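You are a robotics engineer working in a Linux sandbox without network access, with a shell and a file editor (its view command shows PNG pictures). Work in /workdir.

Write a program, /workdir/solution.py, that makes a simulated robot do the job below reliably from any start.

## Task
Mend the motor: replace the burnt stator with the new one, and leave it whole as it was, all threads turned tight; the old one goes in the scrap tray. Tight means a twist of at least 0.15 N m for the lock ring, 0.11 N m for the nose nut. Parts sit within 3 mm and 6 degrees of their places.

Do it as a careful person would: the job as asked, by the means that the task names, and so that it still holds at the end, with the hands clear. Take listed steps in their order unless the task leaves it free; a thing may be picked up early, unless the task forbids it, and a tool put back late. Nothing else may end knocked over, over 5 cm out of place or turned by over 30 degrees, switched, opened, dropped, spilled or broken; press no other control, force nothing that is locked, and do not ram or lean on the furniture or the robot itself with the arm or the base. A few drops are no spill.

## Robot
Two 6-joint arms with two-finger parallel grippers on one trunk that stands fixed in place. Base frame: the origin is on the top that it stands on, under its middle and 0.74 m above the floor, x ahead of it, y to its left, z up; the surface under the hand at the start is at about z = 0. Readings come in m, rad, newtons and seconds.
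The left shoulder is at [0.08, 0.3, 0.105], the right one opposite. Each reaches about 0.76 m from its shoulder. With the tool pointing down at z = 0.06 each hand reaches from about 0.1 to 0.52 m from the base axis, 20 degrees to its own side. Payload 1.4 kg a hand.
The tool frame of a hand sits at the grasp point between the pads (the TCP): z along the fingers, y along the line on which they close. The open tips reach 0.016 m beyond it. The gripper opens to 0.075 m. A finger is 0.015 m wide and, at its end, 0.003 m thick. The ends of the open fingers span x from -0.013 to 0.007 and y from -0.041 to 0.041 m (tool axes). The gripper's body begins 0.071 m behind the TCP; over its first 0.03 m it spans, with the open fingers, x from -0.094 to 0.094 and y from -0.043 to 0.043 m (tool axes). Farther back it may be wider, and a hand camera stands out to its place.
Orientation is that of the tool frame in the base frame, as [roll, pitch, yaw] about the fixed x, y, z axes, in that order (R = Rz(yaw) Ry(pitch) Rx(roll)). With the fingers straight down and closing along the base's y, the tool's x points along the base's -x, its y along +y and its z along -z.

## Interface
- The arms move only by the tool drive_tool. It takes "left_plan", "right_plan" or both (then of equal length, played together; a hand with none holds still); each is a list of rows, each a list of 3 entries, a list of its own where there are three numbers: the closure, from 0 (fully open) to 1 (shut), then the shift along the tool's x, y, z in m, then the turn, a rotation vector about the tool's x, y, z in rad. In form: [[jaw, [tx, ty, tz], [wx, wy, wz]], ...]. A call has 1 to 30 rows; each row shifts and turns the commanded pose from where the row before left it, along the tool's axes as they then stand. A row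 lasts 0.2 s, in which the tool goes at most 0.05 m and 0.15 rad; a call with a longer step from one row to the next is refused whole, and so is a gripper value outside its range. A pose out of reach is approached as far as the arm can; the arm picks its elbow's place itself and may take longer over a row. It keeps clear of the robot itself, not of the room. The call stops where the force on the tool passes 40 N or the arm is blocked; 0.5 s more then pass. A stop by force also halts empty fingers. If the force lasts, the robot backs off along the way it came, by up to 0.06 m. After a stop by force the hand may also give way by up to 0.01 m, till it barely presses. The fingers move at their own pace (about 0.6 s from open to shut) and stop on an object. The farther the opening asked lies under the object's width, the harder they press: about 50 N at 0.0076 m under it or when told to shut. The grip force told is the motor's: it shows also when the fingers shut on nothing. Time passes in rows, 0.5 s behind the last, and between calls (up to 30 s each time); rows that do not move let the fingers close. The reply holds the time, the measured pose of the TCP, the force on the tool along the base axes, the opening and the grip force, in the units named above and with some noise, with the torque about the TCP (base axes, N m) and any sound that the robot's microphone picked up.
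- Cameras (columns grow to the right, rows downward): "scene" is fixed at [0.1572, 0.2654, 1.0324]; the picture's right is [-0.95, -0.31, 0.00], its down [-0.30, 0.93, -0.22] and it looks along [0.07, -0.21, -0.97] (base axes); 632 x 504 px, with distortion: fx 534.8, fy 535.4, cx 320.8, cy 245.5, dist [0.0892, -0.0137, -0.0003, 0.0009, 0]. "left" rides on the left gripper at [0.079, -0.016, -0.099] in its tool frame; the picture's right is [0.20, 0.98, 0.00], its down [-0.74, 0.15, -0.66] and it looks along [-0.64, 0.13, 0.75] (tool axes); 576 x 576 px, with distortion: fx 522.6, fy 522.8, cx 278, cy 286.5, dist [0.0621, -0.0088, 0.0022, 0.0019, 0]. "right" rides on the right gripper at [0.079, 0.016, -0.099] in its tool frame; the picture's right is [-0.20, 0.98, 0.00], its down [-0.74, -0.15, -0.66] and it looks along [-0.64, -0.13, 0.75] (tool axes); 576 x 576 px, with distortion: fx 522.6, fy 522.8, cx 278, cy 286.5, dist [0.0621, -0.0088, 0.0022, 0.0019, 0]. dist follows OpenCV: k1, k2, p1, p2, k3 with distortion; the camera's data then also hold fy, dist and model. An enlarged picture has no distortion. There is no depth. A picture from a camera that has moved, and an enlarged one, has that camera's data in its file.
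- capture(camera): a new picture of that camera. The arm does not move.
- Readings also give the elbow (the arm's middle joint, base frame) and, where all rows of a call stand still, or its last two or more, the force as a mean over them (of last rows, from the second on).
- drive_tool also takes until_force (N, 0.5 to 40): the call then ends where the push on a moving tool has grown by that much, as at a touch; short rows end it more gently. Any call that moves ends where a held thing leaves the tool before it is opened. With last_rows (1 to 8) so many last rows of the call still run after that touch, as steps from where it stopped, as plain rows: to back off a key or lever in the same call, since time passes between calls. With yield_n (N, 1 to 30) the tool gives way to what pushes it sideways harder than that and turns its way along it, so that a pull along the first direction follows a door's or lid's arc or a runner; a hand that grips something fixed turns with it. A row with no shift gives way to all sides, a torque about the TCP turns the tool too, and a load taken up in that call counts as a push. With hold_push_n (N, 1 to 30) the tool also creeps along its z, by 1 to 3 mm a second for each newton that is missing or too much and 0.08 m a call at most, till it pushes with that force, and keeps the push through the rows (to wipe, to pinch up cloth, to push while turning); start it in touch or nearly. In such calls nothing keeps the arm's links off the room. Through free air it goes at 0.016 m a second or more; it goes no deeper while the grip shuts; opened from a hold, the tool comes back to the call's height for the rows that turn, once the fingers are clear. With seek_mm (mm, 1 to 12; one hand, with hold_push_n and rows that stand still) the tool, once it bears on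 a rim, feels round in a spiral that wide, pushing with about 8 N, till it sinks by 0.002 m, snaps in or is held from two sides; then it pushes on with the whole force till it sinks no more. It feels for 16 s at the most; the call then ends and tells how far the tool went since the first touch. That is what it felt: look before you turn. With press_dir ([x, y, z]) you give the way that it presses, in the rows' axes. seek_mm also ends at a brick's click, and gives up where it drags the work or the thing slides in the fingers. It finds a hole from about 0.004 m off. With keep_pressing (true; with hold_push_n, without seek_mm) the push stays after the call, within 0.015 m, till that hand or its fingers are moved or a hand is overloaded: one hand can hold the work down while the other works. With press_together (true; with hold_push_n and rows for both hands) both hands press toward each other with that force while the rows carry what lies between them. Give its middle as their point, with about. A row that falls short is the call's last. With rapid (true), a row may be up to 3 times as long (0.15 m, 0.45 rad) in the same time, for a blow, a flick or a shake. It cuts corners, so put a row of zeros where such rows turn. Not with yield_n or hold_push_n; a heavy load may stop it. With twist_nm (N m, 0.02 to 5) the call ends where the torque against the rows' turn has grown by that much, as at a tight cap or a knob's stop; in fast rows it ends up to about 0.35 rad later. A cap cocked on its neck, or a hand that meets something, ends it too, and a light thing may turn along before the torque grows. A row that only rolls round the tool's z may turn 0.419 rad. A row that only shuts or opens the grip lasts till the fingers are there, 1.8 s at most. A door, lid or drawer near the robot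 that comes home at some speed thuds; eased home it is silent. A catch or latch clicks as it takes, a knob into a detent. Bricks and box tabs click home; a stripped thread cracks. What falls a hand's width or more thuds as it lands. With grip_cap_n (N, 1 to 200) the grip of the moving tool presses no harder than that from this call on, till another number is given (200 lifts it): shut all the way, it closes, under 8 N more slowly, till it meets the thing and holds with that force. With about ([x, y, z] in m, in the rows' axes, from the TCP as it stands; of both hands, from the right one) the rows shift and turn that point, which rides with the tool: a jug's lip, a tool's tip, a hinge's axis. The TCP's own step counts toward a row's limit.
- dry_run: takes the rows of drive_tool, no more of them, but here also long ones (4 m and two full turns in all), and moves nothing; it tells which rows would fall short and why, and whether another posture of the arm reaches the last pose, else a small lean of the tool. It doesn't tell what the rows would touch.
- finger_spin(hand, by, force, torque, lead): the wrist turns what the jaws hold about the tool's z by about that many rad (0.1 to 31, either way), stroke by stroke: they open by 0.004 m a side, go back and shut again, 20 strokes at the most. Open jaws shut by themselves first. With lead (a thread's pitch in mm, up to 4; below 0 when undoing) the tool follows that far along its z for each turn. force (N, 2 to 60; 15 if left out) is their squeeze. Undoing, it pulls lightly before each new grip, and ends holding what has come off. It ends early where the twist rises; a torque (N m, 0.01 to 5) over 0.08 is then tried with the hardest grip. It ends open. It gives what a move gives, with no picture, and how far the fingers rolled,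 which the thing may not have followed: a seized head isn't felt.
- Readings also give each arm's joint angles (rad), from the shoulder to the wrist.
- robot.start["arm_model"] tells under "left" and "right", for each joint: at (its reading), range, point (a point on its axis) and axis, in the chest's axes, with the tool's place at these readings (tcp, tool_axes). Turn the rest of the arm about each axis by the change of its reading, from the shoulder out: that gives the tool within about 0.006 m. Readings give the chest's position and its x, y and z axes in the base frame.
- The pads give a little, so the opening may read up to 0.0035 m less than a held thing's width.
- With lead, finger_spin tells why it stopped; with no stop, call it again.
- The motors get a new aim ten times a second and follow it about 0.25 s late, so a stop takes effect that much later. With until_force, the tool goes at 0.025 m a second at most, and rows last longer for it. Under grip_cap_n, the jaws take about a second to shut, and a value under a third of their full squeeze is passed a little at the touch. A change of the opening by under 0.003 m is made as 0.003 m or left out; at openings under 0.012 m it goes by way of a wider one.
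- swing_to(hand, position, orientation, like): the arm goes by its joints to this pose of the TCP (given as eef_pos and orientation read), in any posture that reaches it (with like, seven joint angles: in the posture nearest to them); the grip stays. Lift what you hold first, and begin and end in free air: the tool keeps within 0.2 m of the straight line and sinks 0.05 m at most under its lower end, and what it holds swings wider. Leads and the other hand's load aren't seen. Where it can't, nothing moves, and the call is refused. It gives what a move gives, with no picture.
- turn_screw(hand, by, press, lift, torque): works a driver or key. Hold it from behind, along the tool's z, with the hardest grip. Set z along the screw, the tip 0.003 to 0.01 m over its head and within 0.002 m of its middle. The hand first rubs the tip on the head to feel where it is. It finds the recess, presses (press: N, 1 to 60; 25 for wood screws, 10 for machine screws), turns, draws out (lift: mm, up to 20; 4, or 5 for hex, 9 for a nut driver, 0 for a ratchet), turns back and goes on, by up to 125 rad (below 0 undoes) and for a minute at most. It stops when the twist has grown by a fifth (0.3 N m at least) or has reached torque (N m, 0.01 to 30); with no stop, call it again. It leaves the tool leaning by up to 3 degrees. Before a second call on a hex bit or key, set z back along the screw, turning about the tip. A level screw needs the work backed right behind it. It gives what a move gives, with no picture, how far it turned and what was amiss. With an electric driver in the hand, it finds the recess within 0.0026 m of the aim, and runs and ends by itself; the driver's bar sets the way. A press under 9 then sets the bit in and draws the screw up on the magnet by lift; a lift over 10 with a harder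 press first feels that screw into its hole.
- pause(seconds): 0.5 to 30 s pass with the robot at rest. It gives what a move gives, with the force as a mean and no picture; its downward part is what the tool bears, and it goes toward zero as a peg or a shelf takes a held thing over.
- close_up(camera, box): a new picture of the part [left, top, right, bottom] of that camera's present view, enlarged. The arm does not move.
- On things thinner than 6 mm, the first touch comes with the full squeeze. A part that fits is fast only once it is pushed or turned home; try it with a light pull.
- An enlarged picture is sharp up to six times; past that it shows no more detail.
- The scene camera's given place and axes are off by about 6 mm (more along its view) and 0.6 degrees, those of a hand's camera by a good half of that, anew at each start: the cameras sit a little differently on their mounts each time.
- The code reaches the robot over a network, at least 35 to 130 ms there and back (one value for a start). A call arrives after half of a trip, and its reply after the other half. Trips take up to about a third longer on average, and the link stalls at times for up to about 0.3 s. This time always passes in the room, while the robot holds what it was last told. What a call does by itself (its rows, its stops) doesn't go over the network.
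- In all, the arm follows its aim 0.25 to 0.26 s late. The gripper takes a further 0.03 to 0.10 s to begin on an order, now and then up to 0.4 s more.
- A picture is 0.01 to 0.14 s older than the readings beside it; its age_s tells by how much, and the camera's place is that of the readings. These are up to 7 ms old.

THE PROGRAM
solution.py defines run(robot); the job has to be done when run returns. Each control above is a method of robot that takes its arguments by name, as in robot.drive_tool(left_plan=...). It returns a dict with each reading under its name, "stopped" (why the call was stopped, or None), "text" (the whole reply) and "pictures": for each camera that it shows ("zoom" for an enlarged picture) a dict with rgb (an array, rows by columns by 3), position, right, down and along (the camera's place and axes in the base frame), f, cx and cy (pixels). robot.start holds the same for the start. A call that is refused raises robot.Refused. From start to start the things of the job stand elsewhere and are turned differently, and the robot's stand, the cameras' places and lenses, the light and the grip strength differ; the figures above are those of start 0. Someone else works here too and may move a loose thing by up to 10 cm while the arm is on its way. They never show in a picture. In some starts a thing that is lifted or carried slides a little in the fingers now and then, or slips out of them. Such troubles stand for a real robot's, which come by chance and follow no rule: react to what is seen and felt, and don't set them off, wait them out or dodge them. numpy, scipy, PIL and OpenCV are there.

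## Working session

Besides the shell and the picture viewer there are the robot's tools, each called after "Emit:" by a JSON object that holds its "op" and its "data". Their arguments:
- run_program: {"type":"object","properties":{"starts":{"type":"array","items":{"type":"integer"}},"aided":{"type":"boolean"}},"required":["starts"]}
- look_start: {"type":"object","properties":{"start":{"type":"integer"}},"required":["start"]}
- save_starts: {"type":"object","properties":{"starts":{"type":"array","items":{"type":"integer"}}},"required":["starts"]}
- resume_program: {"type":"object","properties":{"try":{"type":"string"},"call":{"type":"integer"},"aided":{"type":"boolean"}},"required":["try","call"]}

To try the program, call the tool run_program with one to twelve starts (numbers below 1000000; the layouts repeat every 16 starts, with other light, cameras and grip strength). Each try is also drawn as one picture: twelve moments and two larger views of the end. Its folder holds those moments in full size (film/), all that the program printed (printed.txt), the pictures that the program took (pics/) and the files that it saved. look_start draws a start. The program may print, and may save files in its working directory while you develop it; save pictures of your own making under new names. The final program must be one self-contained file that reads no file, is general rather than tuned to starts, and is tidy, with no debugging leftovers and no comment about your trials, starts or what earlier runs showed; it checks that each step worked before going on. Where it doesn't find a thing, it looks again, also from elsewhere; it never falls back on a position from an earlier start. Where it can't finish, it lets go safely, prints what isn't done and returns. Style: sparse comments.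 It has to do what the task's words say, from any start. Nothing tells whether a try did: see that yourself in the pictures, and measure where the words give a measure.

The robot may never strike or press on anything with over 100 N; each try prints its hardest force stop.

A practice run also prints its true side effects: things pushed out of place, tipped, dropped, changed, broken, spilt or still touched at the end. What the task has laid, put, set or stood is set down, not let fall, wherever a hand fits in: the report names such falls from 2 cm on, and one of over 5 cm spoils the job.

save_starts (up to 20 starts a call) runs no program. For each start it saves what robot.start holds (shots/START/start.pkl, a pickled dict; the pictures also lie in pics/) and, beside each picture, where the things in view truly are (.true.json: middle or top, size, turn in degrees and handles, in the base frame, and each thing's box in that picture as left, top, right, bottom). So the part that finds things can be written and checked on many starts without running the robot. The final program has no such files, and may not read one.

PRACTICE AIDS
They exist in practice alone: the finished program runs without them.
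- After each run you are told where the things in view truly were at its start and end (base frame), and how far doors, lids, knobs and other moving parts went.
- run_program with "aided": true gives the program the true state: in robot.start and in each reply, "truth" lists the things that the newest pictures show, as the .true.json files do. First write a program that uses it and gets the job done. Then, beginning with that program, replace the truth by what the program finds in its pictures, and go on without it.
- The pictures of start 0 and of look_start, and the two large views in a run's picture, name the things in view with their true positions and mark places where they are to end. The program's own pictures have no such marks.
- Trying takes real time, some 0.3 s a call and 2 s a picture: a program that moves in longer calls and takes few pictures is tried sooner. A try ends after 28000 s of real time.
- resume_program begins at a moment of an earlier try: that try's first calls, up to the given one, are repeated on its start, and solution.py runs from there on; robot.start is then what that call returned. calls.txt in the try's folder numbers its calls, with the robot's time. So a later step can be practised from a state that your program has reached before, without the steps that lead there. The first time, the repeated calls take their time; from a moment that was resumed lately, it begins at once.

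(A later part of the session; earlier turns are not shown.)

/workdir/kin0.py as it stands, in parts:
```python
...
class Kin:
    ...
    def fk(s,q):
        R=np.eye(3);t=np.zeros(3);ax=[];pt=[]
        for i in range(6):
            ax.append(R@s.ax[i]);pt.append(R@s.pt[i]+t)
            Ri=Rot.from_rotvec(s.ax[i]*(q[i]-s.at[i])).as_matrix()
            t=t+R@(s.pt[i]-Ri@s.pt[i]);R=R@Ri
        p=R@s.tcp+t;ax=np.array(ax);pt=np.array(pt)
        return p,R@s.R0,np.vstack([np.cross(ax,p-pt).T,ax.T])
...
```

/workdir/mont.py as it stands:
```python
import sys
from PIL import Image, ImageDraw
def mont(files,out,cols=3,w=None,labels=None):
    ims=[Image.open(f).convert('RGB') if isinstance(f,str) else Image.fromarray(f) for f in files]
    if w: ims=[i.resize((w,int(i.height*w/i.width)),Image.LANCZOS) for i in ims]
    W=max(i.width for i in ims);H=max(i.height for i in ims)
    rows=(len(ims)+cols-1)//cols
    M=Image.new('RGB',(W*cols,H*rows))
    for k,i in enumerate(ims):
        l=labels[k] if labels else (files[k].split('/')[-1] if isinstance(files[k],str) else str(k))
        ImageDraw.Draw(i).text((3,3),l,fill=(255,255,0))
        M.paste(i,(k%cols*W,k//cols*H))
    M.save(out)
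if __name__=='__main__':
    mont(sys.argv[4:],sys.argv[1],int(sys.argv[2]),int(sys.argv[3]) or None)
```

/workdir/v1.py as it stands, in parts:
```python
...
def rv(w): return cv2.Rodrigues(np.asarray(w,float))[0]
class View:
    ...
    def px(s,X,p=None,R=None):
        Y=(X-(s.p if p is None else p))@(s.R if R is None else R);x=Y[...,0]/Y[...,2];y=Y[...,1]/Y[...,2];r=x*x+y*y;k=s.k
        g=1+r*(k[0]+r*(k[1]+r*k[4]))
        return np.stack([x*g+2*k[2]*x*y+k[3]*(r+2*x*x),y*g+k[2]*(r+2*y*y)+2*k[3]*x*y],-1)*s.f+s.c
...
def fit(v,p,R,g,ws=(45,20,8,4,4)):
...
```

Emit:
{"op": "run_program", "data": {"starts": [8,24], "aided": true}}

```text
start 8: the program ran to its end; ended at 45 s after 97 calls; force stops 0; side effects: none; picture: runs/008_start8/film.png
truly, at the start (base frame, m): new stator middle [0.188, 0.022, 0.007], turned -106.0 degrees; rotor bell middle [0.325, 0.099, 0.041], turned -135.0 degrees; long propeller middle [0.325, 0.099, 0.065], turned -135.0 degrees; propeller washer middle [0.325, 0.099, 0.074], turned -135.0 degrees; nose nut middle [0.325, 0.099, 0.091], turned -135.0 degrees; burnt stator middle [0.325, 0.099, 0.029], turned -135.0 degrees; scrap tray top [0.219, -0.12, 0.004], turned -135.0 degrees; scrap tray middle [0.219, -0.12, 0.013], turned -135.0 degrees; leaflet middle [0.579, -0.121, 0.133], turned -137.0 degrees
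truly, at the end (base frame, m): new stator middle [0.188, 0.022, 0.007], turned -106.0 degrees; rotor bell middle [0.325, 0.099, 0.041], turned -135.0 degrees; long propeller middle [0.325, 0.099, 0.065], turned -135.0 degrees; propeller washer middle [0.325, 0.099, 0.074], turned -135.0 degrees; lock ring middle [0.325, 0.099, 0.04], turned -135.0 degrees; nose nut middle [0.325, 0.099, 0.091], turned -135.0 degrees; burnt stator middle [0.325, 0.099, 0.029], turned -135.0 degrees; scrap tray top [0.219, -0.12, 0.004], turned -135.0 degrees; scrap tray middle [0.219, -0.12, 0.013], turned -135.0 degrees; leaflet middle [0.579, -0.121, 0.133], turned -137.0 degrees

start 24: the program ran to its end; ended at 47 s after 97 calls; force stops 0; side effects: none; picture: runs/008_start24/film.png
truly, at the start (base frame, m): new stator middle [0.188, 0.022, 0.007], turned -106.0 degrees; rotor bell middle [0.325, 0.099, 0.041], turned -135.0 degrees; long propeller middle [0.325, 0.099, 0.065], turned -135.0 degrees; propeller washer middle [0.325, 0.099, 0.074], turned -135.0 degrees; nose nut middle [0.325, 0.099, 0.091], turned -135.0 degrees; burnt stator middle [0.325, 0.099, 0.029], turned -135.0 degrees; scrap tray top [0.219, -0.12, 0.004], turned -135.0 degrees; scrap tray middle [0.219, -0.12, 0.013], turned -135.0 degrees; leaflet middle [0.579, -0.121, 0.133], turned -137.0 degrees
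truly, at the end (base frame, m): new stator middle [0.188, 0.022, 0.007], turned -106.0 degrees; rotor bell middle [0.325, 0.099, 0.041], turned -135.0 degrees; long propeller middle [0.325, 0.099, 0.065], turned -135.0 degrees; propeller washer middle [0.325, 0.099, 0.074], turned -135.0 degrees; lock ring middle [0.325, 0.099, 0.04], turned -135.0 degrees; nose nut middle [0.325, 0.099, 0.091], turned -135.0 degrees; burnt stator middle [0.325, 0.099, 0.029], turned -135.0 degrees; scrap tray top [0.219, -0.12, 0.004], turned -135.0 degrees; scrap tray middle [0.219, -0.12, 0.013], turned -135.0 degrees; leaflet middle [0.579, -0.121, 0.133], turned -137.0 degrees
```

```bash
cd /workdir; cat > c2.py <<'E'
from v1 import *
from kin0 import Kin,J
import glob
g=np.array([0.075,0.05,0.007,0.0015,0.064,0.039,0.0081])
for run in sorted(glob.glob('runs/008_*')):
    am,m,log=pickle.load(open('%s/log.pkl'%run,'rb'));M=Rot.from_euler('z',-135,degrees=True).as_matrix();k=Kin(am['left'])
    e0=None
    for r,q,C in log:
        v=View(q);p0=M.T@(v.p-m);R0=M.T@v.R
        if e0 is None:p,R,E,S=fit(v,p0,R0,g)
        else: p,R=p0+dp,dR@R0
        p,R,E,S=fit(v,p,R,g,(10,4,4));dp=p-p0;dR=R@R0.T
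        tp=np.array(r['left_eef_pos']);D=M@R@v.R.T;tt=M@p+m+D@(tp-v.p)
        qq=np.array(r['left_joint angles'])[J];Jm=k.fk(qq)[2]
        e=np.r_[tt-tp,Rot.from_matrix(D).as_rotvec()]
        if e0 is None:e0=e;q0=qq;C0=C
        az=np.arctan2(m[1]-0.3,m[0]-0.06);A=rv([0,0,az])
        np.set_printoptions(precision=1,formatter={'float':'{:5.1f}'.format})
        s='cmd %s read-cmd %s true-read %s'%((C[0]-C0[0])@A*1e3,(tp-C[0])@A*1e3,(e-e0)[:3]@A*1e3)
        np.set_printoptions(formatter={'float':'{:5.2f}'.format})
        if run.endswith('t8') or abs(C[0]-C0[0]).max()<1e-9 or abs((C[0]-C0[0])@A)[1]>1e-4: print(s,np.degrees(e-e0)[3:]@A,'q',np.degrees(qq-q0))
    print()
E
python3 c2.py
```

```text
cmd [  0.0   0.0   0.0] read-cmd [ -0.6  -0.1   0.2] true-read [  0.0   0.0   0.0] [ 0.00  0.00  0.00] q [ 0.00  0.00  0.00  0.00  0.00  0.00]
cmd [  0.0   0.0   0.0] read-cmd [  1.1  -0.8  -0.1] true-read [  0.4   0.1   0.1] [ 0.02  0.10  0.13] q [ 0.00  0.69 -0.69  0.34  0.00  0.17]
cmd [  0.0   0.0   0.0] read-cmd [ -1.5  -0.7  -0.9] true-read [  0.5   0.0   0.0] [ 0.00  0.13  0.08] q [ 0.00  0.23  0.11  0.23  0.00  0.17]
cmd [ -0.0   2.0   0.0] read-cmd [ -0.8  -1.3  -0.3] true-read [  0.2  -1.2   0.0] [ 0.02  0.04 -0.11] q [-0.23  0.23  0.00  0.23  0.00  0.00]
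cmd [  0.0   4.0   0.0] read-cmd [ -0.5  -1.4  -0.1] true-read [ -0.2  -1.1   0.1] [-0.01  0.05 -0.10] q [-0.52  0.23 -0.11  0.23  0.00 -0.34]
cmd [  0.0   6.0   0.0] read-cmd [ -0.5  -1.3  -0.3] true-read [  0.1  -1.1  -0.1] [ 0.06  0.06 -0.12] q [-0.92  0.23 -0.11  0.23  0.00 -0.74]
cmd [  0.0   5.0   0.0] read-cmd [ -0.7  -0.9  -0.4] true-read [  0.3  -0.2   0.3] [-0.00  0.06  0.04] q [-0.80  0.23 -0.11  0.23  0.00 -0.74]
cmd [  0.0   4.0   0.0] read-cmd [ -0.8  -0.2  -0.4] true-read [  0.2  -0.2   0.3] [ 0.00  0.05  0.06] q [-0.80  0.23 -0.11  0.23  0.00 -0.74]
cmd [ -0.0   3.0   0.0] read-cmd [ -1.0  -0.1  -0.3] true-read [  0.3   0.5   0.0] [ 0.03  0.04  0.11] q [-0.63  0.23 -0.11  0.23  0.00 -0.52]
cmd [ -0.0   2.0   0.0] read-cmd [ -1.0  -0.4  -0.1] true-read [  0.4   0.3   0.1] [ 0.03  0.06  0.12] q [-0.40  0.23 -0.11  0.23  0.00 -0.34]
cmd [  0.0   0.0   0.0] read-cmd [ -0.8  -0.3   0.0] true-read [  0.6   0.4   0.3] [-0.02  0.08  0.09] q [-0.11  0.23 -0.11  0.23  0.00  0.00]
cmd [  0.0  -2.0   0.0] read-cmd [ -0.5  -0.0   0.6] true-read [  0.5  -0.0   0.1] [-0.04 -0.02  0.08] q [ 0.17  0.23 -0.23  0.23  0.00  0.29]
cmd [  0.0  -1.0   0.0] read-cmd [ -0.3  -0.6   0.6] true-read [  0.5  -0.3   0.0] [-0.01  0.01  0.09] q [ 0.11  0.23 -0.29  0.23  0.00  0.29]
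cmd [  0.0   0.0   0.0] read-cmd [ -0.3  -1.4   0.6] true-read [  0.4  -0.3   0.2] [-0.05  0.02  0.03] q [ 0.11  0.23 -0.29  0.23  0.00  0.29]
cmd [  0.0   0.0   0.0] read-cmd [  0.2  -0.9   1.5] true-read [  0.3  -0.8   0.3] [-0.06  0.15  0.03] q [ 0.11  0.23 -0.52  0.40  0.00  0.29]
cmd [  0.0   0.0   0.0] read-cmd [  0.0  -0.9   0.0] true-read [  0.2  -0.7   0.3] [ 0.02  0.04 -0.01] q [ 0.11  0.23 -0.23  0.11  0.00  0.29]
cmd [  0.0   0.0   0.0] read-cmd [  0.4  -0.5  -0.7] true-read [ -0.1  -1.0   0.1] [ 0.06 -0.02 -0.18] q [-0.11  0.23  0.00  0.11 -0.11  1.49]
cmd [  0.0   0.0   0.0] read-cmd [  0.0  -0.3  -0.7] true-read [  0.3  -1.3   0.5] [ 0.05  0.07 -0.14] q [-0.11 -0.52  0.92 -0.29 -0.11  3.78]
cmd [  0.0   0.0   0.0] read-cmd [ -0.5  -0.3  -0.3] true-read [  0.3  -1.0   0.5] [ 0.08  0.08 -0.10] q [-0.11 -0.52  0.80 -0.29 -0.11  3.27]
cmd [  0.0   0.0   0.0] read-cmd [ -1.1  -0.1  -0.3] true-read [  0.2  -1.1   0.2] [ 0.09  0.05 -0.11] q [-0.11 -0.52  0.80 -0.29 -0.11  2.35]
cmd [  0.0   0.0   0.0] read-cmd [ -0.8  -0.3   0.1] true-read [ -0.1  -0.7   0.2] [ 0.09  0.03 -0.04] q [-0.11 -0.17  0.29 -0.29 -0.11  0.29]
cmd [  0.0   0.0   0.0] read-cmd [ -0.3  -0.4   0.3] true-read [  0.2  -0.7   0.4] [ 0.01  0.06 -0.01] q [ 0.00  0.11 -0.11 -0.29 -0.11 -1.60]
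cmd [  0.0   0.0   0.0] read-cmd [  0.6   0.0   0.2] true-read [ -0.1  -1.1   0.5] [ 0.04  0.08 -0.21] q [-0.11  0.29 -0.29  0.00  0.00 -0.23]
cmd [  0.0   0.0   0.0] read-cmd [ -0.5   0.6  -0.2] true-read [  0.6  -0.3   0.2] [-0.08  0.09  0.12] q [ 0.69  0.23 -0.40  0.40  1.78  0.80]
cmd [  0.0   0.0   0.0] read-cmd [  0.6  -0.1   0.7] true-read [  1.2  -0.9   0.4] [-0.19  0.20  0.14] q [ 1.89  0.29 -1.03  0.80  3.78  1.89]
cmd [  0.0   0.0   0.0] read-cmd [  0.6  -0.2   0.2] true-read [  0.6  -1.7  -0.0] [-0.03  0.07 -0.05] q [ 1.60  0.52 -1.09  0.80  3.32  1.66]
cmd [  0.0   0.0   0.0] read-cmd [  0.9  -0.0  -0.3] true-read [  0.5  -1.5   0.9] [ 0.07 -0.08 -0.13] q [ 1.09  0.52 -0.80  0.52  2.41  1.15]
cmd [  0.0   0.0   0.0] read-cmd [  0.3  -0.8  -0.8] true-read [  0.3  -1.2   0.6] [ 0.18  0.11 -0.15] q [ 0.17  0.40 -0.23  0.11  0.29  0.40]
cmd [  0.0   0.0   0.0] read-cmd [ -0.1  -0.0  -0.7] true-read [ -0.1  -0.7   0.1] [ 0.22  0.05 -0.12] q [-0.92  0.11  0.40 -0.46 -1.72 -0.52]
cmd [  0.0   0.0   0.0] read-cmd [  0.0   0.4   0.6] true-read [  0.6   0.1   0.4] [ 0.05  0.05  0.16] q [-0.23  0.11 -0.11  0.00 -0.17  0.00]

cmd [  0.0   0.0   0.0] read-cmd [ -1.1   0.8  -0.7] true-read [  0.0   0.0   0.0] [ 0.00  0.00  0.00] q [ 0.00  0.00  0.00  0.00  0.00  0.00]
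cmd [  2.0  -0.0   0.0] read-cmd [ -1.4   0.2   0.1] true-read [ -0.3   0.9  -0.0] [ 0.07  0.03  0.14] q [ 0.11  0.29 -0.63  0.11 -0.11  0.00]
cmd [  4.0  -0.0   0.0] read-cmd [ -1.5   0.6  -0.1] true-read [ -0.5   0.4  -0.2] [ 0.12  0.13  0.08] q [-0.06  0.80 -1.15  0.23 -0.11  0.00]
cmd [  6.0   0.0   0.0] read-cmd [ -1.7  -0.6   0.5] true-read [ -0.5   0.9  -0.2] [ 0.09  0.03  0.16] q [ 0.11  1.20 -1.83  0.40 -0.11  0.11]
cmd [  5.0  -0.0   0.0] read-cmd [ -0.7  -0.6   0.5] true-read [ -0.2   0.9  -0.2] [ 0.11  0.12  0.19] q [ 0.11  1.20 -1.83  0.40 -0.11  0.11]
cmd [  4.0  -0.0   0.0] read-cmd [  0.3  -0.6   0.5] true-read [ -0.4   1.1  -0.2] [ 0.09  0.07  0.19] q [ 0.11  1.20 -1.72  0.40 -0.11  0.11]
cmd [  3.0  -0.0   0.0] read-cmd [  1.2  -0.5   0.4] true-read [ -0.3   0.8  -0.2] [ 0.12  0.06  0.16] q [ 0.11  1.20 -1.72  0.40 -0.11  0.11]
cmd [  2.0  -0.0   0.0] read-cmd [  1.5  -0.5   0.0] true-read [ -0.2   0.8  -0.2] [ 0.07  0.08  0.19] q [ 0.11  1.09 -1.43  0.40 -0.11  0.11]
cmd [  0.0   0.0   0.0] read-cmd [  0.3   0.3  -0.5] true-read [ -0.1   1.0  -0.2] [ 0.14  0.13  0.20] q [ 0.00  0.57 -0.74  0.40 -0.11  0.11]
cmd [ -2.0   0.0   0.0] read-cmd [  0.0  -0.4  -0.6] true-read [ -0.2   1.4  -0.4] [ 0.09  0.07  0.22] q [ 0.23  0.00 -0.11  0.23 -0.11  0.17]
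cmd [ -1.0   0.0   0.0] read-cmd [ -0.9   0.0  -0.8] true-read [ -0.2   1.0  -0.3] [ 0.07  0.03  0.15] q [ 0.11  0.06 -0.11  0.29 -0.11  0.17]
cmd [  0.0   0.0   0.0] read-cmd [ -1.4   0.6  -0.6] true-read [ -0.5   0.6  -0.2] [ 0.11  0.04  0.16] q [ 0.00  0.06 -0.23  0.29 -0.11  0.17]
cmd [ -0.0   2.0   0.0] read-cmd [ -1.4  -1.1  -0.6] true-read [ -0.7  -0.1  -0.1] [ 0.10  0.04  0.02] q [-0.06  0.06 -0.23  0.29 -0.11  0.11]
cmd [  0.0   4.0   0.0] read-cmd [ -0.8  -1.3  -0.3] true-read [ -0.2  -0.4  -0.0] [ 0.15  0.16 -0.01] q [-0.40  0.06 -0.34  0.29 -0.11 -0.29]
cmd [  0.0   6.0   0.0] read-cmd [ -0.9  -0.9   0.1] true-read [ -0.7  -0.0  -0.3] [ 0.16  0.02 -0.02] q [-0.80  0.06 -0.34  0.29 -0.11 -0.69]
cmd [  0.0   5.0   0.0] read-cmd [ -0.8  -0.2   0.1] true-read [ -0.5   0.3  -0.3] [ 0.15  0.06  0.03] q [-0.69  0.17 -0.34  0.29 -0.11 -0.63]
cmd [  0.0   4.0   0.0] read-cmd [ -0.9   0.1   0.0] true-read [ -0.1   1.0  -0.1] [ 0.13  0.05  0.14] q [-0.57  0.06 -0.34  0.29 -0.11 -0.63]
cmd [ -0.0   3.0   0.0] read-cmd [ -0.9   0.7   0.0] true-read [  0.0   1.4  -0.1] [ 0.14  0.06  0.21] q [-0.46  0.06 -0.34  0.29 -0.11 -0.52]
cmd [ -0.0   2.0   0.0] read-cmd [ -1.0   0.5   0.0] true-read [ -0.2   1.4   0.1] [ 0.12  0.09  0.24] q [-0.29  0.06 -0.34  0.29 -0.11 -0.29]
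cmd [  0.0   0.0   0.0] read-cmd [ -1.1  -0.0   0.1] true-read [ -0.4   1.1  -0.1] [ 0.12  0.08  0.21] q [ 0.11  0.06 -0.34  0.29 -0.11  0.11]
cmd [  0.0  -2.0   0.0] read-cmd [ -0.7   0.4   0.4] true-read [ -0.5   1.2   0.0] [ 0.10  0.00  0.24] q [ 0.40  0.17 -0.52  0.29 -0.11  0.40]
cmd [  0.0  -1.0   0.0] read-cmd [ -0.6  -0.0   0.5] true-read [ -0.5   0.8   0.1] [ 0.07  0.02  0.19] q [ 0.34  0.17 -0.52  0.29 -0.11  0.29]
cmd [  0.0   0.0   0.0] read-cmd [ -0.4  -0.6   0.5] true-read [ -0.4   0.3  -0.2] [ 0.08  0.06  0.09] q [ 0.23  0.17 -0.52  0.29 -0.11  0.29]
cmd [  0.0   0.0   2.0] read-cmd [ -0.9  -0.7  -1.1] true-read [ -0.3   0.5  -0.3] [ 0.09  0.06  0.10] q [ 0.23  0.17 -0.63  0.52 -0.11  0.29]
cmd [  0.0   0.0   4.0] read-cmd [ -0.3  -0.5  -0.2] true-read [ -0.4   0.4  -0.2] [ 0.08  0.01  0.12] q [ 0.23  0.17 -1.20  0.92 -0.11  0.29]
cmd [  0.0   0.0   6.0] read-cmd [ -0.6  -0.4  -0.6] true-read [ -0.3   0.3  -0.3] [ 0.11  0.05  0.09] q [ 0.23  0.17 -1.60  1.43 -0.11  0.29]
cmd [  0.0   0.0   5.0] read-cmd [ -0.7  -0.7   0.4] true-read [ -0.1   0.7  -0.3] [ 0.08  0.06  0.14] q [ 0.23  0.17 -1.60  1.32 -0.11  0.29]
cmd [  0.0   0.0   4.0] read-cmd [ -0.6  -0.6   1.3] true-read [ -0.3   0.5  -0.2] [ 0.10  0.04  0.12] q [ 0.23  0.17 -1.60  1.32 -0.11  0.29]
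cmd [  0.0   0.0   3.0] read-cmd [ -0.1  -0.6   2.1] true-read [ -0.3   0.5  -0.1] [ 0.08  0.06  0.13] q [ 0.23  0.17 -1.60  1.20 -0.11  0.29]
cmd [  0.0   0.0   2.0] read-cmd [  0.3  -0.1   2.0] true-read [ -0.7   0.1   0.1] [ 0.08 -0.00  0.09] q [ 0.11  0.17 -1.32  1.03 -0.11  0.29]
cmd [  0.0   0.0   0.0] read-cmd [ -0.3  -0.8   1.8] true-read [ -0.1   0.8   0.2] [ 0.07  0.05  0.13] q [ 0.23  0.17 -0.80  0.52 -0.11  0.29]
cmd [  0.0   0.0  -2.0] read-cmd [ -0.2  -0.7   1.8] true-read [ -0.5   0.3  -0.1] [ 0.11  0.03  0.07] q [ 0.23  0.17 -0.34  0.11 -0.11  0.29]
cmd [  0.0   0.0  -1.0] read-cmd [ -0.3  -0.9   0.8] true-read [ -0.4   0.6  -0.2] [ 0.12  0.04  0.13] q [ 0.23  0.17 -0.34  0.11 -0.11  0.29]
cmd [  0.0   0.0   0.0] read-cmd [ -0.3  -0.5  -0.1] true-read [ -0.4   0.3  -0.2] [ 0.10  0.01  0.09] q [ 0.23  0.17 -0.40  0.11 -0.11  0.29]
cmd [  0.0   0.0   0.0] read-cmd [  0.1  -0.5  -0.6] true-read [ -0.4   0.2  -0.1] [ 0.14  0.06  0.03] q [ 0.11  0.06 -0.11  0.11 -0.23  1.66]
cmd [  0.0   0.0   0.0] read-cmd [  0.5  -1.4  -1.0] true-read [ -0.2   0.4  -0.3] [ 0.07  0.16  0.05] q [ 0.34  0.00  0.06  0.11 -0.11  3.90]
cmd [  0.0   0.0   0.0] read-cmd [ -0.0  -0.8  -0.7] true-read [ -0.1   0.0  -0.1] [ 0.15  0.13  0.07] q [ 0.11 -0.11  0.06  0.23 -0.11  3.50]
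cmd [  0.0   0.0   0.0] read-cmd [ -0.3  -0.4  -0.7] true-read [ -0.1  -0.2  -0.1] [ 0.19  0.02  0.07] q [ 0.11 -0.11  0.06  0.11 -0.11  2.58]
cmd [  0.0   0.0   0.0] read-cmd [ -0.9  -0.1   0.2] true-read [ -0.7  -0.2  -0.0] [ 0.13  0.00  0.04] q [ 0.11  0.00 -0.23  0.23 -0.11  0.52]
cmd [  0.0   0.0   0.0] read-cmd [ -0.5   0.2   0.7] true-read [ -0.6   0.0  -0.3] [ 0.13  0.04  0.04] q [ 0.11  0.29 -0.74  0.23 -0.11 -1.49]
cmd [  0.0   0.0   0.0] read-cmd [ -0.0  -1.2   0.4] true-read [ -0.5   0.7  -0.1] [ 0.09  0.02  0.02] q [ 0.34  0.29 -0.63  0.23 -0.11 -0.11]
cmd [  0.0   0.0   0.0] read-cmd [ -0.5   0.6  -0.7] true-read [  0.3   0.8   0.0] [-0.10  0.08  0.32] q [ 0.92  0.17 -0.63  0.40  1.78  1.09]
cmd [  0.0   0.0   0.0] read-cmd [ -0.1   0.2   0.6] true-read [  0.1   0.4  -0.2] [-0.09  0.10  0.22] q [ 2.01  0.46 -1.60  1.32  3.78  2.01]
cmd [  0.0   0.0   0.0] read-cmd [ -0.1   0.0   0.7] true-read [ -0.4  -0.7  -0.3] [ 0.05  0.00  0.00] q [ 1.83  0.57 -1.60  1.32  3.21  1.78]
cmd [  0.0   0.0   0.0] read-cmd [  0.2   0.3   0.2] true-read [ -0.2  -0.4  -0.3] [ 0.12  0.04 -0.01] q [ 1.32  0.57 -1.43  1.03  2.41  1.38]
cmd [  0.0   0.0   0.0] read-cmd [ -0.4   0.0  -0.3] true-read [ -0.2  -0.3  -0.0] [ 0.19  0.09 -0.02] q [ 0.34  0.40 -0.63  0.40  0.29  0.52]
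cmd [  0.0   0.0   0.0] read-cmd [ -0.3  -0.4   0.0] true-read [ -0.4   0.3  -0.1] [ 0.22  0.14  0.00] q [-0.40  0.29 -0.34  0.11 -1.43 -0.23]
cmd [  0.0   0.0   0.0] read-cmd [ -0.5   0.3  -0.2] true-read [ -0.0   1.1  -0.1] [ 0.09  0.07  0.25] q [-0.06  0.17 -0.34  0.23 -0.29  0.11]
```

```bash
cd /workdir; cat > f1.py <<'E'
from v1 import *
from mont import mont
import glob
ims=[];L=[0,1,2,7,13,18,22,25]
for i in L:
    s=pickle.load(open('shots/%d/start.pkl'%i,'rb'));v=View(s['pictures']['left'])
    tp=np.array(s['left_eef_pos']);tR=Rot.from_euler('xyz',s['left_orientation']).as_matrix()
    print(i,tR.T@(v.p-tp)*1e3,np.degrees(Rot.from_matrix(tR.T@v.R).as_rotvec()),v.f,v.c,v.k,v.rgb.shape,s['left_grip_width']*1e3)
    im=v.rgb.copy();out=[]
    for sy in(-1,1):
        X=np.array([[0.006,sy*0.039,0.016],[-0.004,sy*0.039,0.016]])@tR.T+tp;u=v.px(X)
        c=u[0].round().astype(int);crop=cv2.resize(im[c[1]-40:c[1]+60,c[0]-45:c[0]+45],None,fx=3,fy=3,interpolation=cv2.INTER_CUBIC)
        for w in u:cv2.circle(crop,tuple(((w-c+[45,40]+.5)*3).astype(int)),2,(255,0,0),-1)
        out.append(crop)
    ims.append(np.hstack(out))
mont(ims,'tmp/m.png',3,None,[str(i) for i in L])
E
python3 f1.py
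```

```text
0 [ 78.07 -16.68 -98.73] [-34.34 -27.86  74.63] [522.6 522.8] [278.  286.5] [ 0.06 -0.01  0.    0.    0.  ] (576, 576, 3) 74.89999999999999
1 [ 78.8  -15.61 -98.8 ] [-34.42 -27.93  74.74] [522.6 522.8] [278.  286.5] [ 0.06 -0.01  0.    0.    0.  ] (576, 576, 3) 75.0
2 [ 78.61 -15.43 -98.65] [-34.32 -27.93  74.61] [522.6 522.8] [278.  286.5] [ 0.06 -0.01  0.    0.    0.  ] (576, 576, 3) 74.89999999999999
7 [ 78.09 -16.88 -98.78] [-34.41 -27.87  74.76] [522.6 522.8] [278.  286.5] [ 0.06 -0.01  0.    0.    0.  ] (576, 576, 3) 75.0
13 [ 78.9  -15.52 -98.87] [-34.48 -28.01  74.73] [522.6 522.8] [278.  286.5] [ 0.06 -0.01  0.    0.    0.  ] (576, 576, 3) 74.89999999999999
18 [ 79.82 -16.93 -99.02] [-34.35 -27.98  74.67] [522.6 522.8] [278.  286.5] [ 0.06 -0.01  0.    0.    0.  ] (576, 576, 3) 75.0
22 [ 79.52 -16.93 -98.77] [-34.25 -27.92  74.65] [522.6 522.8] [278.  286.5] [ 0.06 -0.01  0.    0.    0.  ] (576, 576, 3) 74.89999999999999
25 [ 79.37 -16.98 -98.79] [-34.35 -27.9   74.65] [522.6 522.8] [278.  286.5] [ 0.06 -0.01  0.    0.    0.  ] (576, 576, 3) 74.89999999999999
```

View /workdir/tmp/m.png

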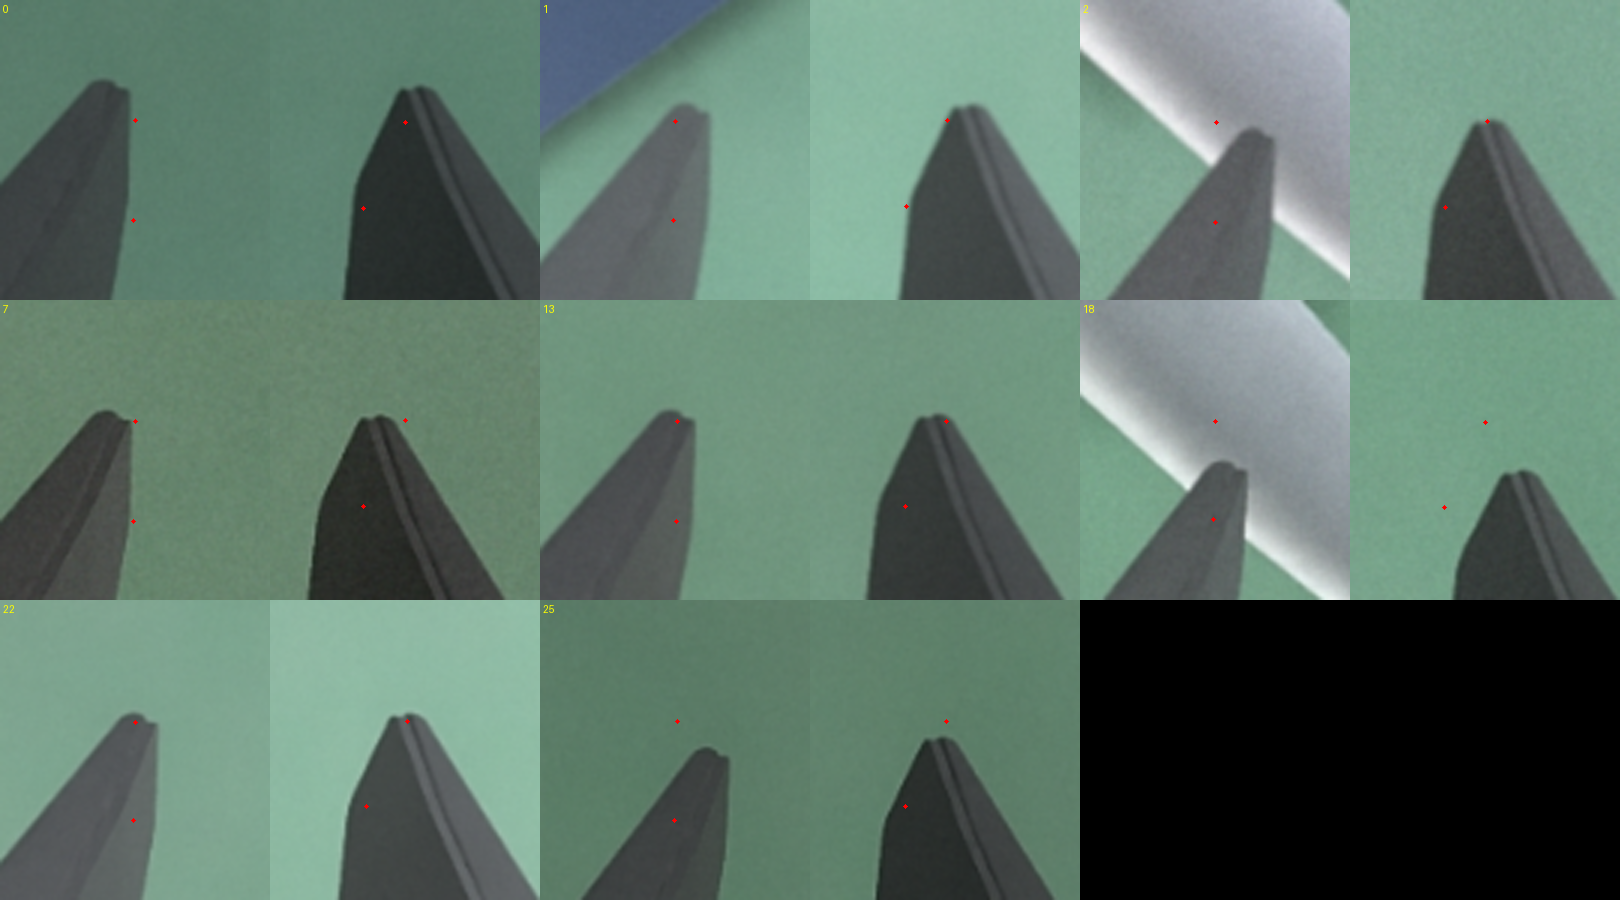

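```bash
cd /workdir; cat > f2.py <<'E'
from v1 import *
import glob,json
from PIL import Image
def tip(v,u,area=150):
    x0,y0=int(u[0])-35,int(u[1])-40
    a=v.rgb[y0:y0+80,x0:x0+70].astype(float);G=a[...,1]-a[...,0]
    bg=np.median(G[:8]);fg=np.percentile(G[-10:],10)
    al=np.clip((bg-G)/(bg-fg),0,1);m=al>0.5
    lab,n=ni.label(m);l=np.bincount(lab[-1],minlength=n+1)[1:].argmax()+1;m=lab==l
    if m[0].any() or bg<15 or np.std(G[:8])>4:return None
    al=al*ni.binary_dilation(m,iterations=2);al[ni.binary_erosion(m,iterations=2)]=1
    c=np.cumsum(al.sum(1));k=np.searchsorted(c,area);w=np.zeros(80);w[:k]=1;w[k]=(area-c[k-1])/(c[k]-c[k-1])
    yy,xx=ni.center_of_mass(al*w[:,None]);return np.array([x0+xx,y0+yy])
pc=np.array([0.0788,-0.0162,-0.0988]);Rc=rv(np.radians([-34.36,-27.92,74.67]))
def load(f):
    p=json.load(open(f+'.json'));p['rgb']=np.array(Image.open(f+'.png').convert('RGB'));return View(p)
if __name__=='__main__':
    obs=[]
    for f,w in(('007_left',0.075),('011_left',0.0244)):
        v=load('runs/007_start14/pics/'+f)
        obs.append([w]+[tip(v,v.px(np.array([0.006,s*(w/2+0.0015),0.016]),pc,Rc)) for s in(-1,1)])
    v=load('runs/007_start14/pics/016_left');mid=tip(v,v.px(np.array([0.006,0,0.016]),pc,Rc),200)
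    print(obs,mid)
    def f(x):
        o=[]
        for w,a,b in obs:
            for s,u,t,dx in((-1,a,x[3],x[5]),(1,b,x[4],-x[5])):
                if u is not None:o+=list(v.px(np.array([0.005+dx,s*(w/2+t),0.014]),pc+x[:3],Rc)-u)
        return np.r_[o,(v.px(np.array([0.005+x[6],0,0.014]),pc+x[:3],Rc)-mid)]
    r=least_squares(f,np.zeros(7),x_scale=1e-3);print(r.x*1e3,r.fun);X=r.x
    out=[]
    for d in sorted(glob.glob('shots/*')):
        s=pickle.load(open(d+'/start.pkl','rb'));v=View(s['pictures']['left'])
        tp=np.array(s['left_eef_pos']);tR=Rot.from_euler('xyz',s['left_orientation']).as_matrix()
        p=tR.T@(v.p-tp);R=tR.T@v.R
        P=np.array([[0.005+X[5],-0.0375-X[3],0.014],[0.005-X[5],0.0375+X[4],0.014]])
        u=[tip(v,v.px(q,p,R)) for q in P]
        if u[0] is None or u[1] is None:continue
        r=least_squares(lambda x:(v.px(P,p+x,R)-u).ravel(),np.zeros(3),x_scale=1e-3);out.append(np.r_[r.x*1e3,(p-pc)*1e3,r.fun[1]])
    out=np.array(out);print(out,len(out),out.mean(0),out.std(0))
E
python3 f2.py
```

```text
[[0.075, array([130.07, 181.45]), array([422.31, 233.8 ])], [0.0244, array([229.74, 200.32]), array([332.78, 218.64])]] [282.2  209.71]
[-0.4  -0.26 -4.64  1.82  1.56  0.07 -0.11] [ 0.11  0.48  0.18  0.25 -0.11 -0.53 -0.18 -0.22  0.    0.  ]
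[[-5.16  1.51  1.85 -0.73 -0.48  0.07 -1.06]
 [ 1.78  4.84 -5.4   0.27 -1.28 -0.15  0.02]
 [ 1.93  1.12 -2.19  0.89 -0.6  -0.07  0.  ]
 [-0.85  4.12  0.5  -0.6  -0.21 -0.06 -1.07]
 [ 0.33 -0.6   0.05 -1.    0.   -0.18 -0.04]
 [ 0.17  0.48 -2.21  0.1   0.68 -0.07  0.66]
 [ 2.69 -2.3  -4.14 -0.6  -0.61  0.1   0.42]
 [-2.32 -0.87  1.4   0.7  -0.81  0.21 -0.32]
 [-0.44  2.05  2.99  0.68  0.2  -0.11  0.68]
 [-0.33 -0.15 -1.43  0.72 -0.73  0.03 -0.19]
 [-2.04 -0.65 -2.79  1.1   0.28 -0.08  0.08]
 [ 2.66 -1.14 -6.16 -0.49 -0.12 -0.21 -0.47]
 [ 4.63 -2.25 -4.63  0.57 -0.78  0.01 -0.58]
 [ 2.    3.35 -3.16  0.3  -0.71  0.07  0.76]
 [ 1.5   1.33 -7.7   0.39 -0.59 -0.34 -0.2 ]
 [ 0.23 -2.71 -1.82 -0.49  0.49 -0.06  0.3 ]
 [-2.76 -0.16 -0.61 -0.12  0.5   0.22  0.67]
 [ 2.01  2.12 -2.29  0.3   0.89 -0.22 -0.23]
 [-1.34  3.57 -2.64  1.09 -0.1  -0.14 -0.43]
 [-1.34  3.48 -4.32  0.7  -0.92  0.08 -0.56]
 [ 0.37  3.61 -3.89 -0.5  -0.82 -0.17  0.65]
 [-0.86  3.83  2.79  0.02  0.67 -0.18  0.21]
 [ 0.37  2.09 -1.68 -0.71 -0.68  0.02  0.62]
 [ 0.57 -1.61 -1.14  0.81  0.09 -0.04  0.18]
 [ 3.14  1.52  0.21  1.01 -0.41 -0.44 -0.32]
 [-2.56  0.9  -0.65  1.1  -0.11 -0.1   0.44]] 26 [ 0.17  1.06 -1.89  0.21 -0.24 -0.07  0.01] [2.14 2.15 2.62 0.65 0.57 0.15 0.52]/workdir/f2.py:8: RuntimeWarning: divide by zero encountered in divide
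  al=np.clip((bg-G)/(bg-fg),0,1);m=al>0.5
/workdir/f2.py:8: RuntimeWarning: invalid value encountered in divide
  al=np.clip((bg-G)/(bg-fg),0,1);m=al>0.5
```

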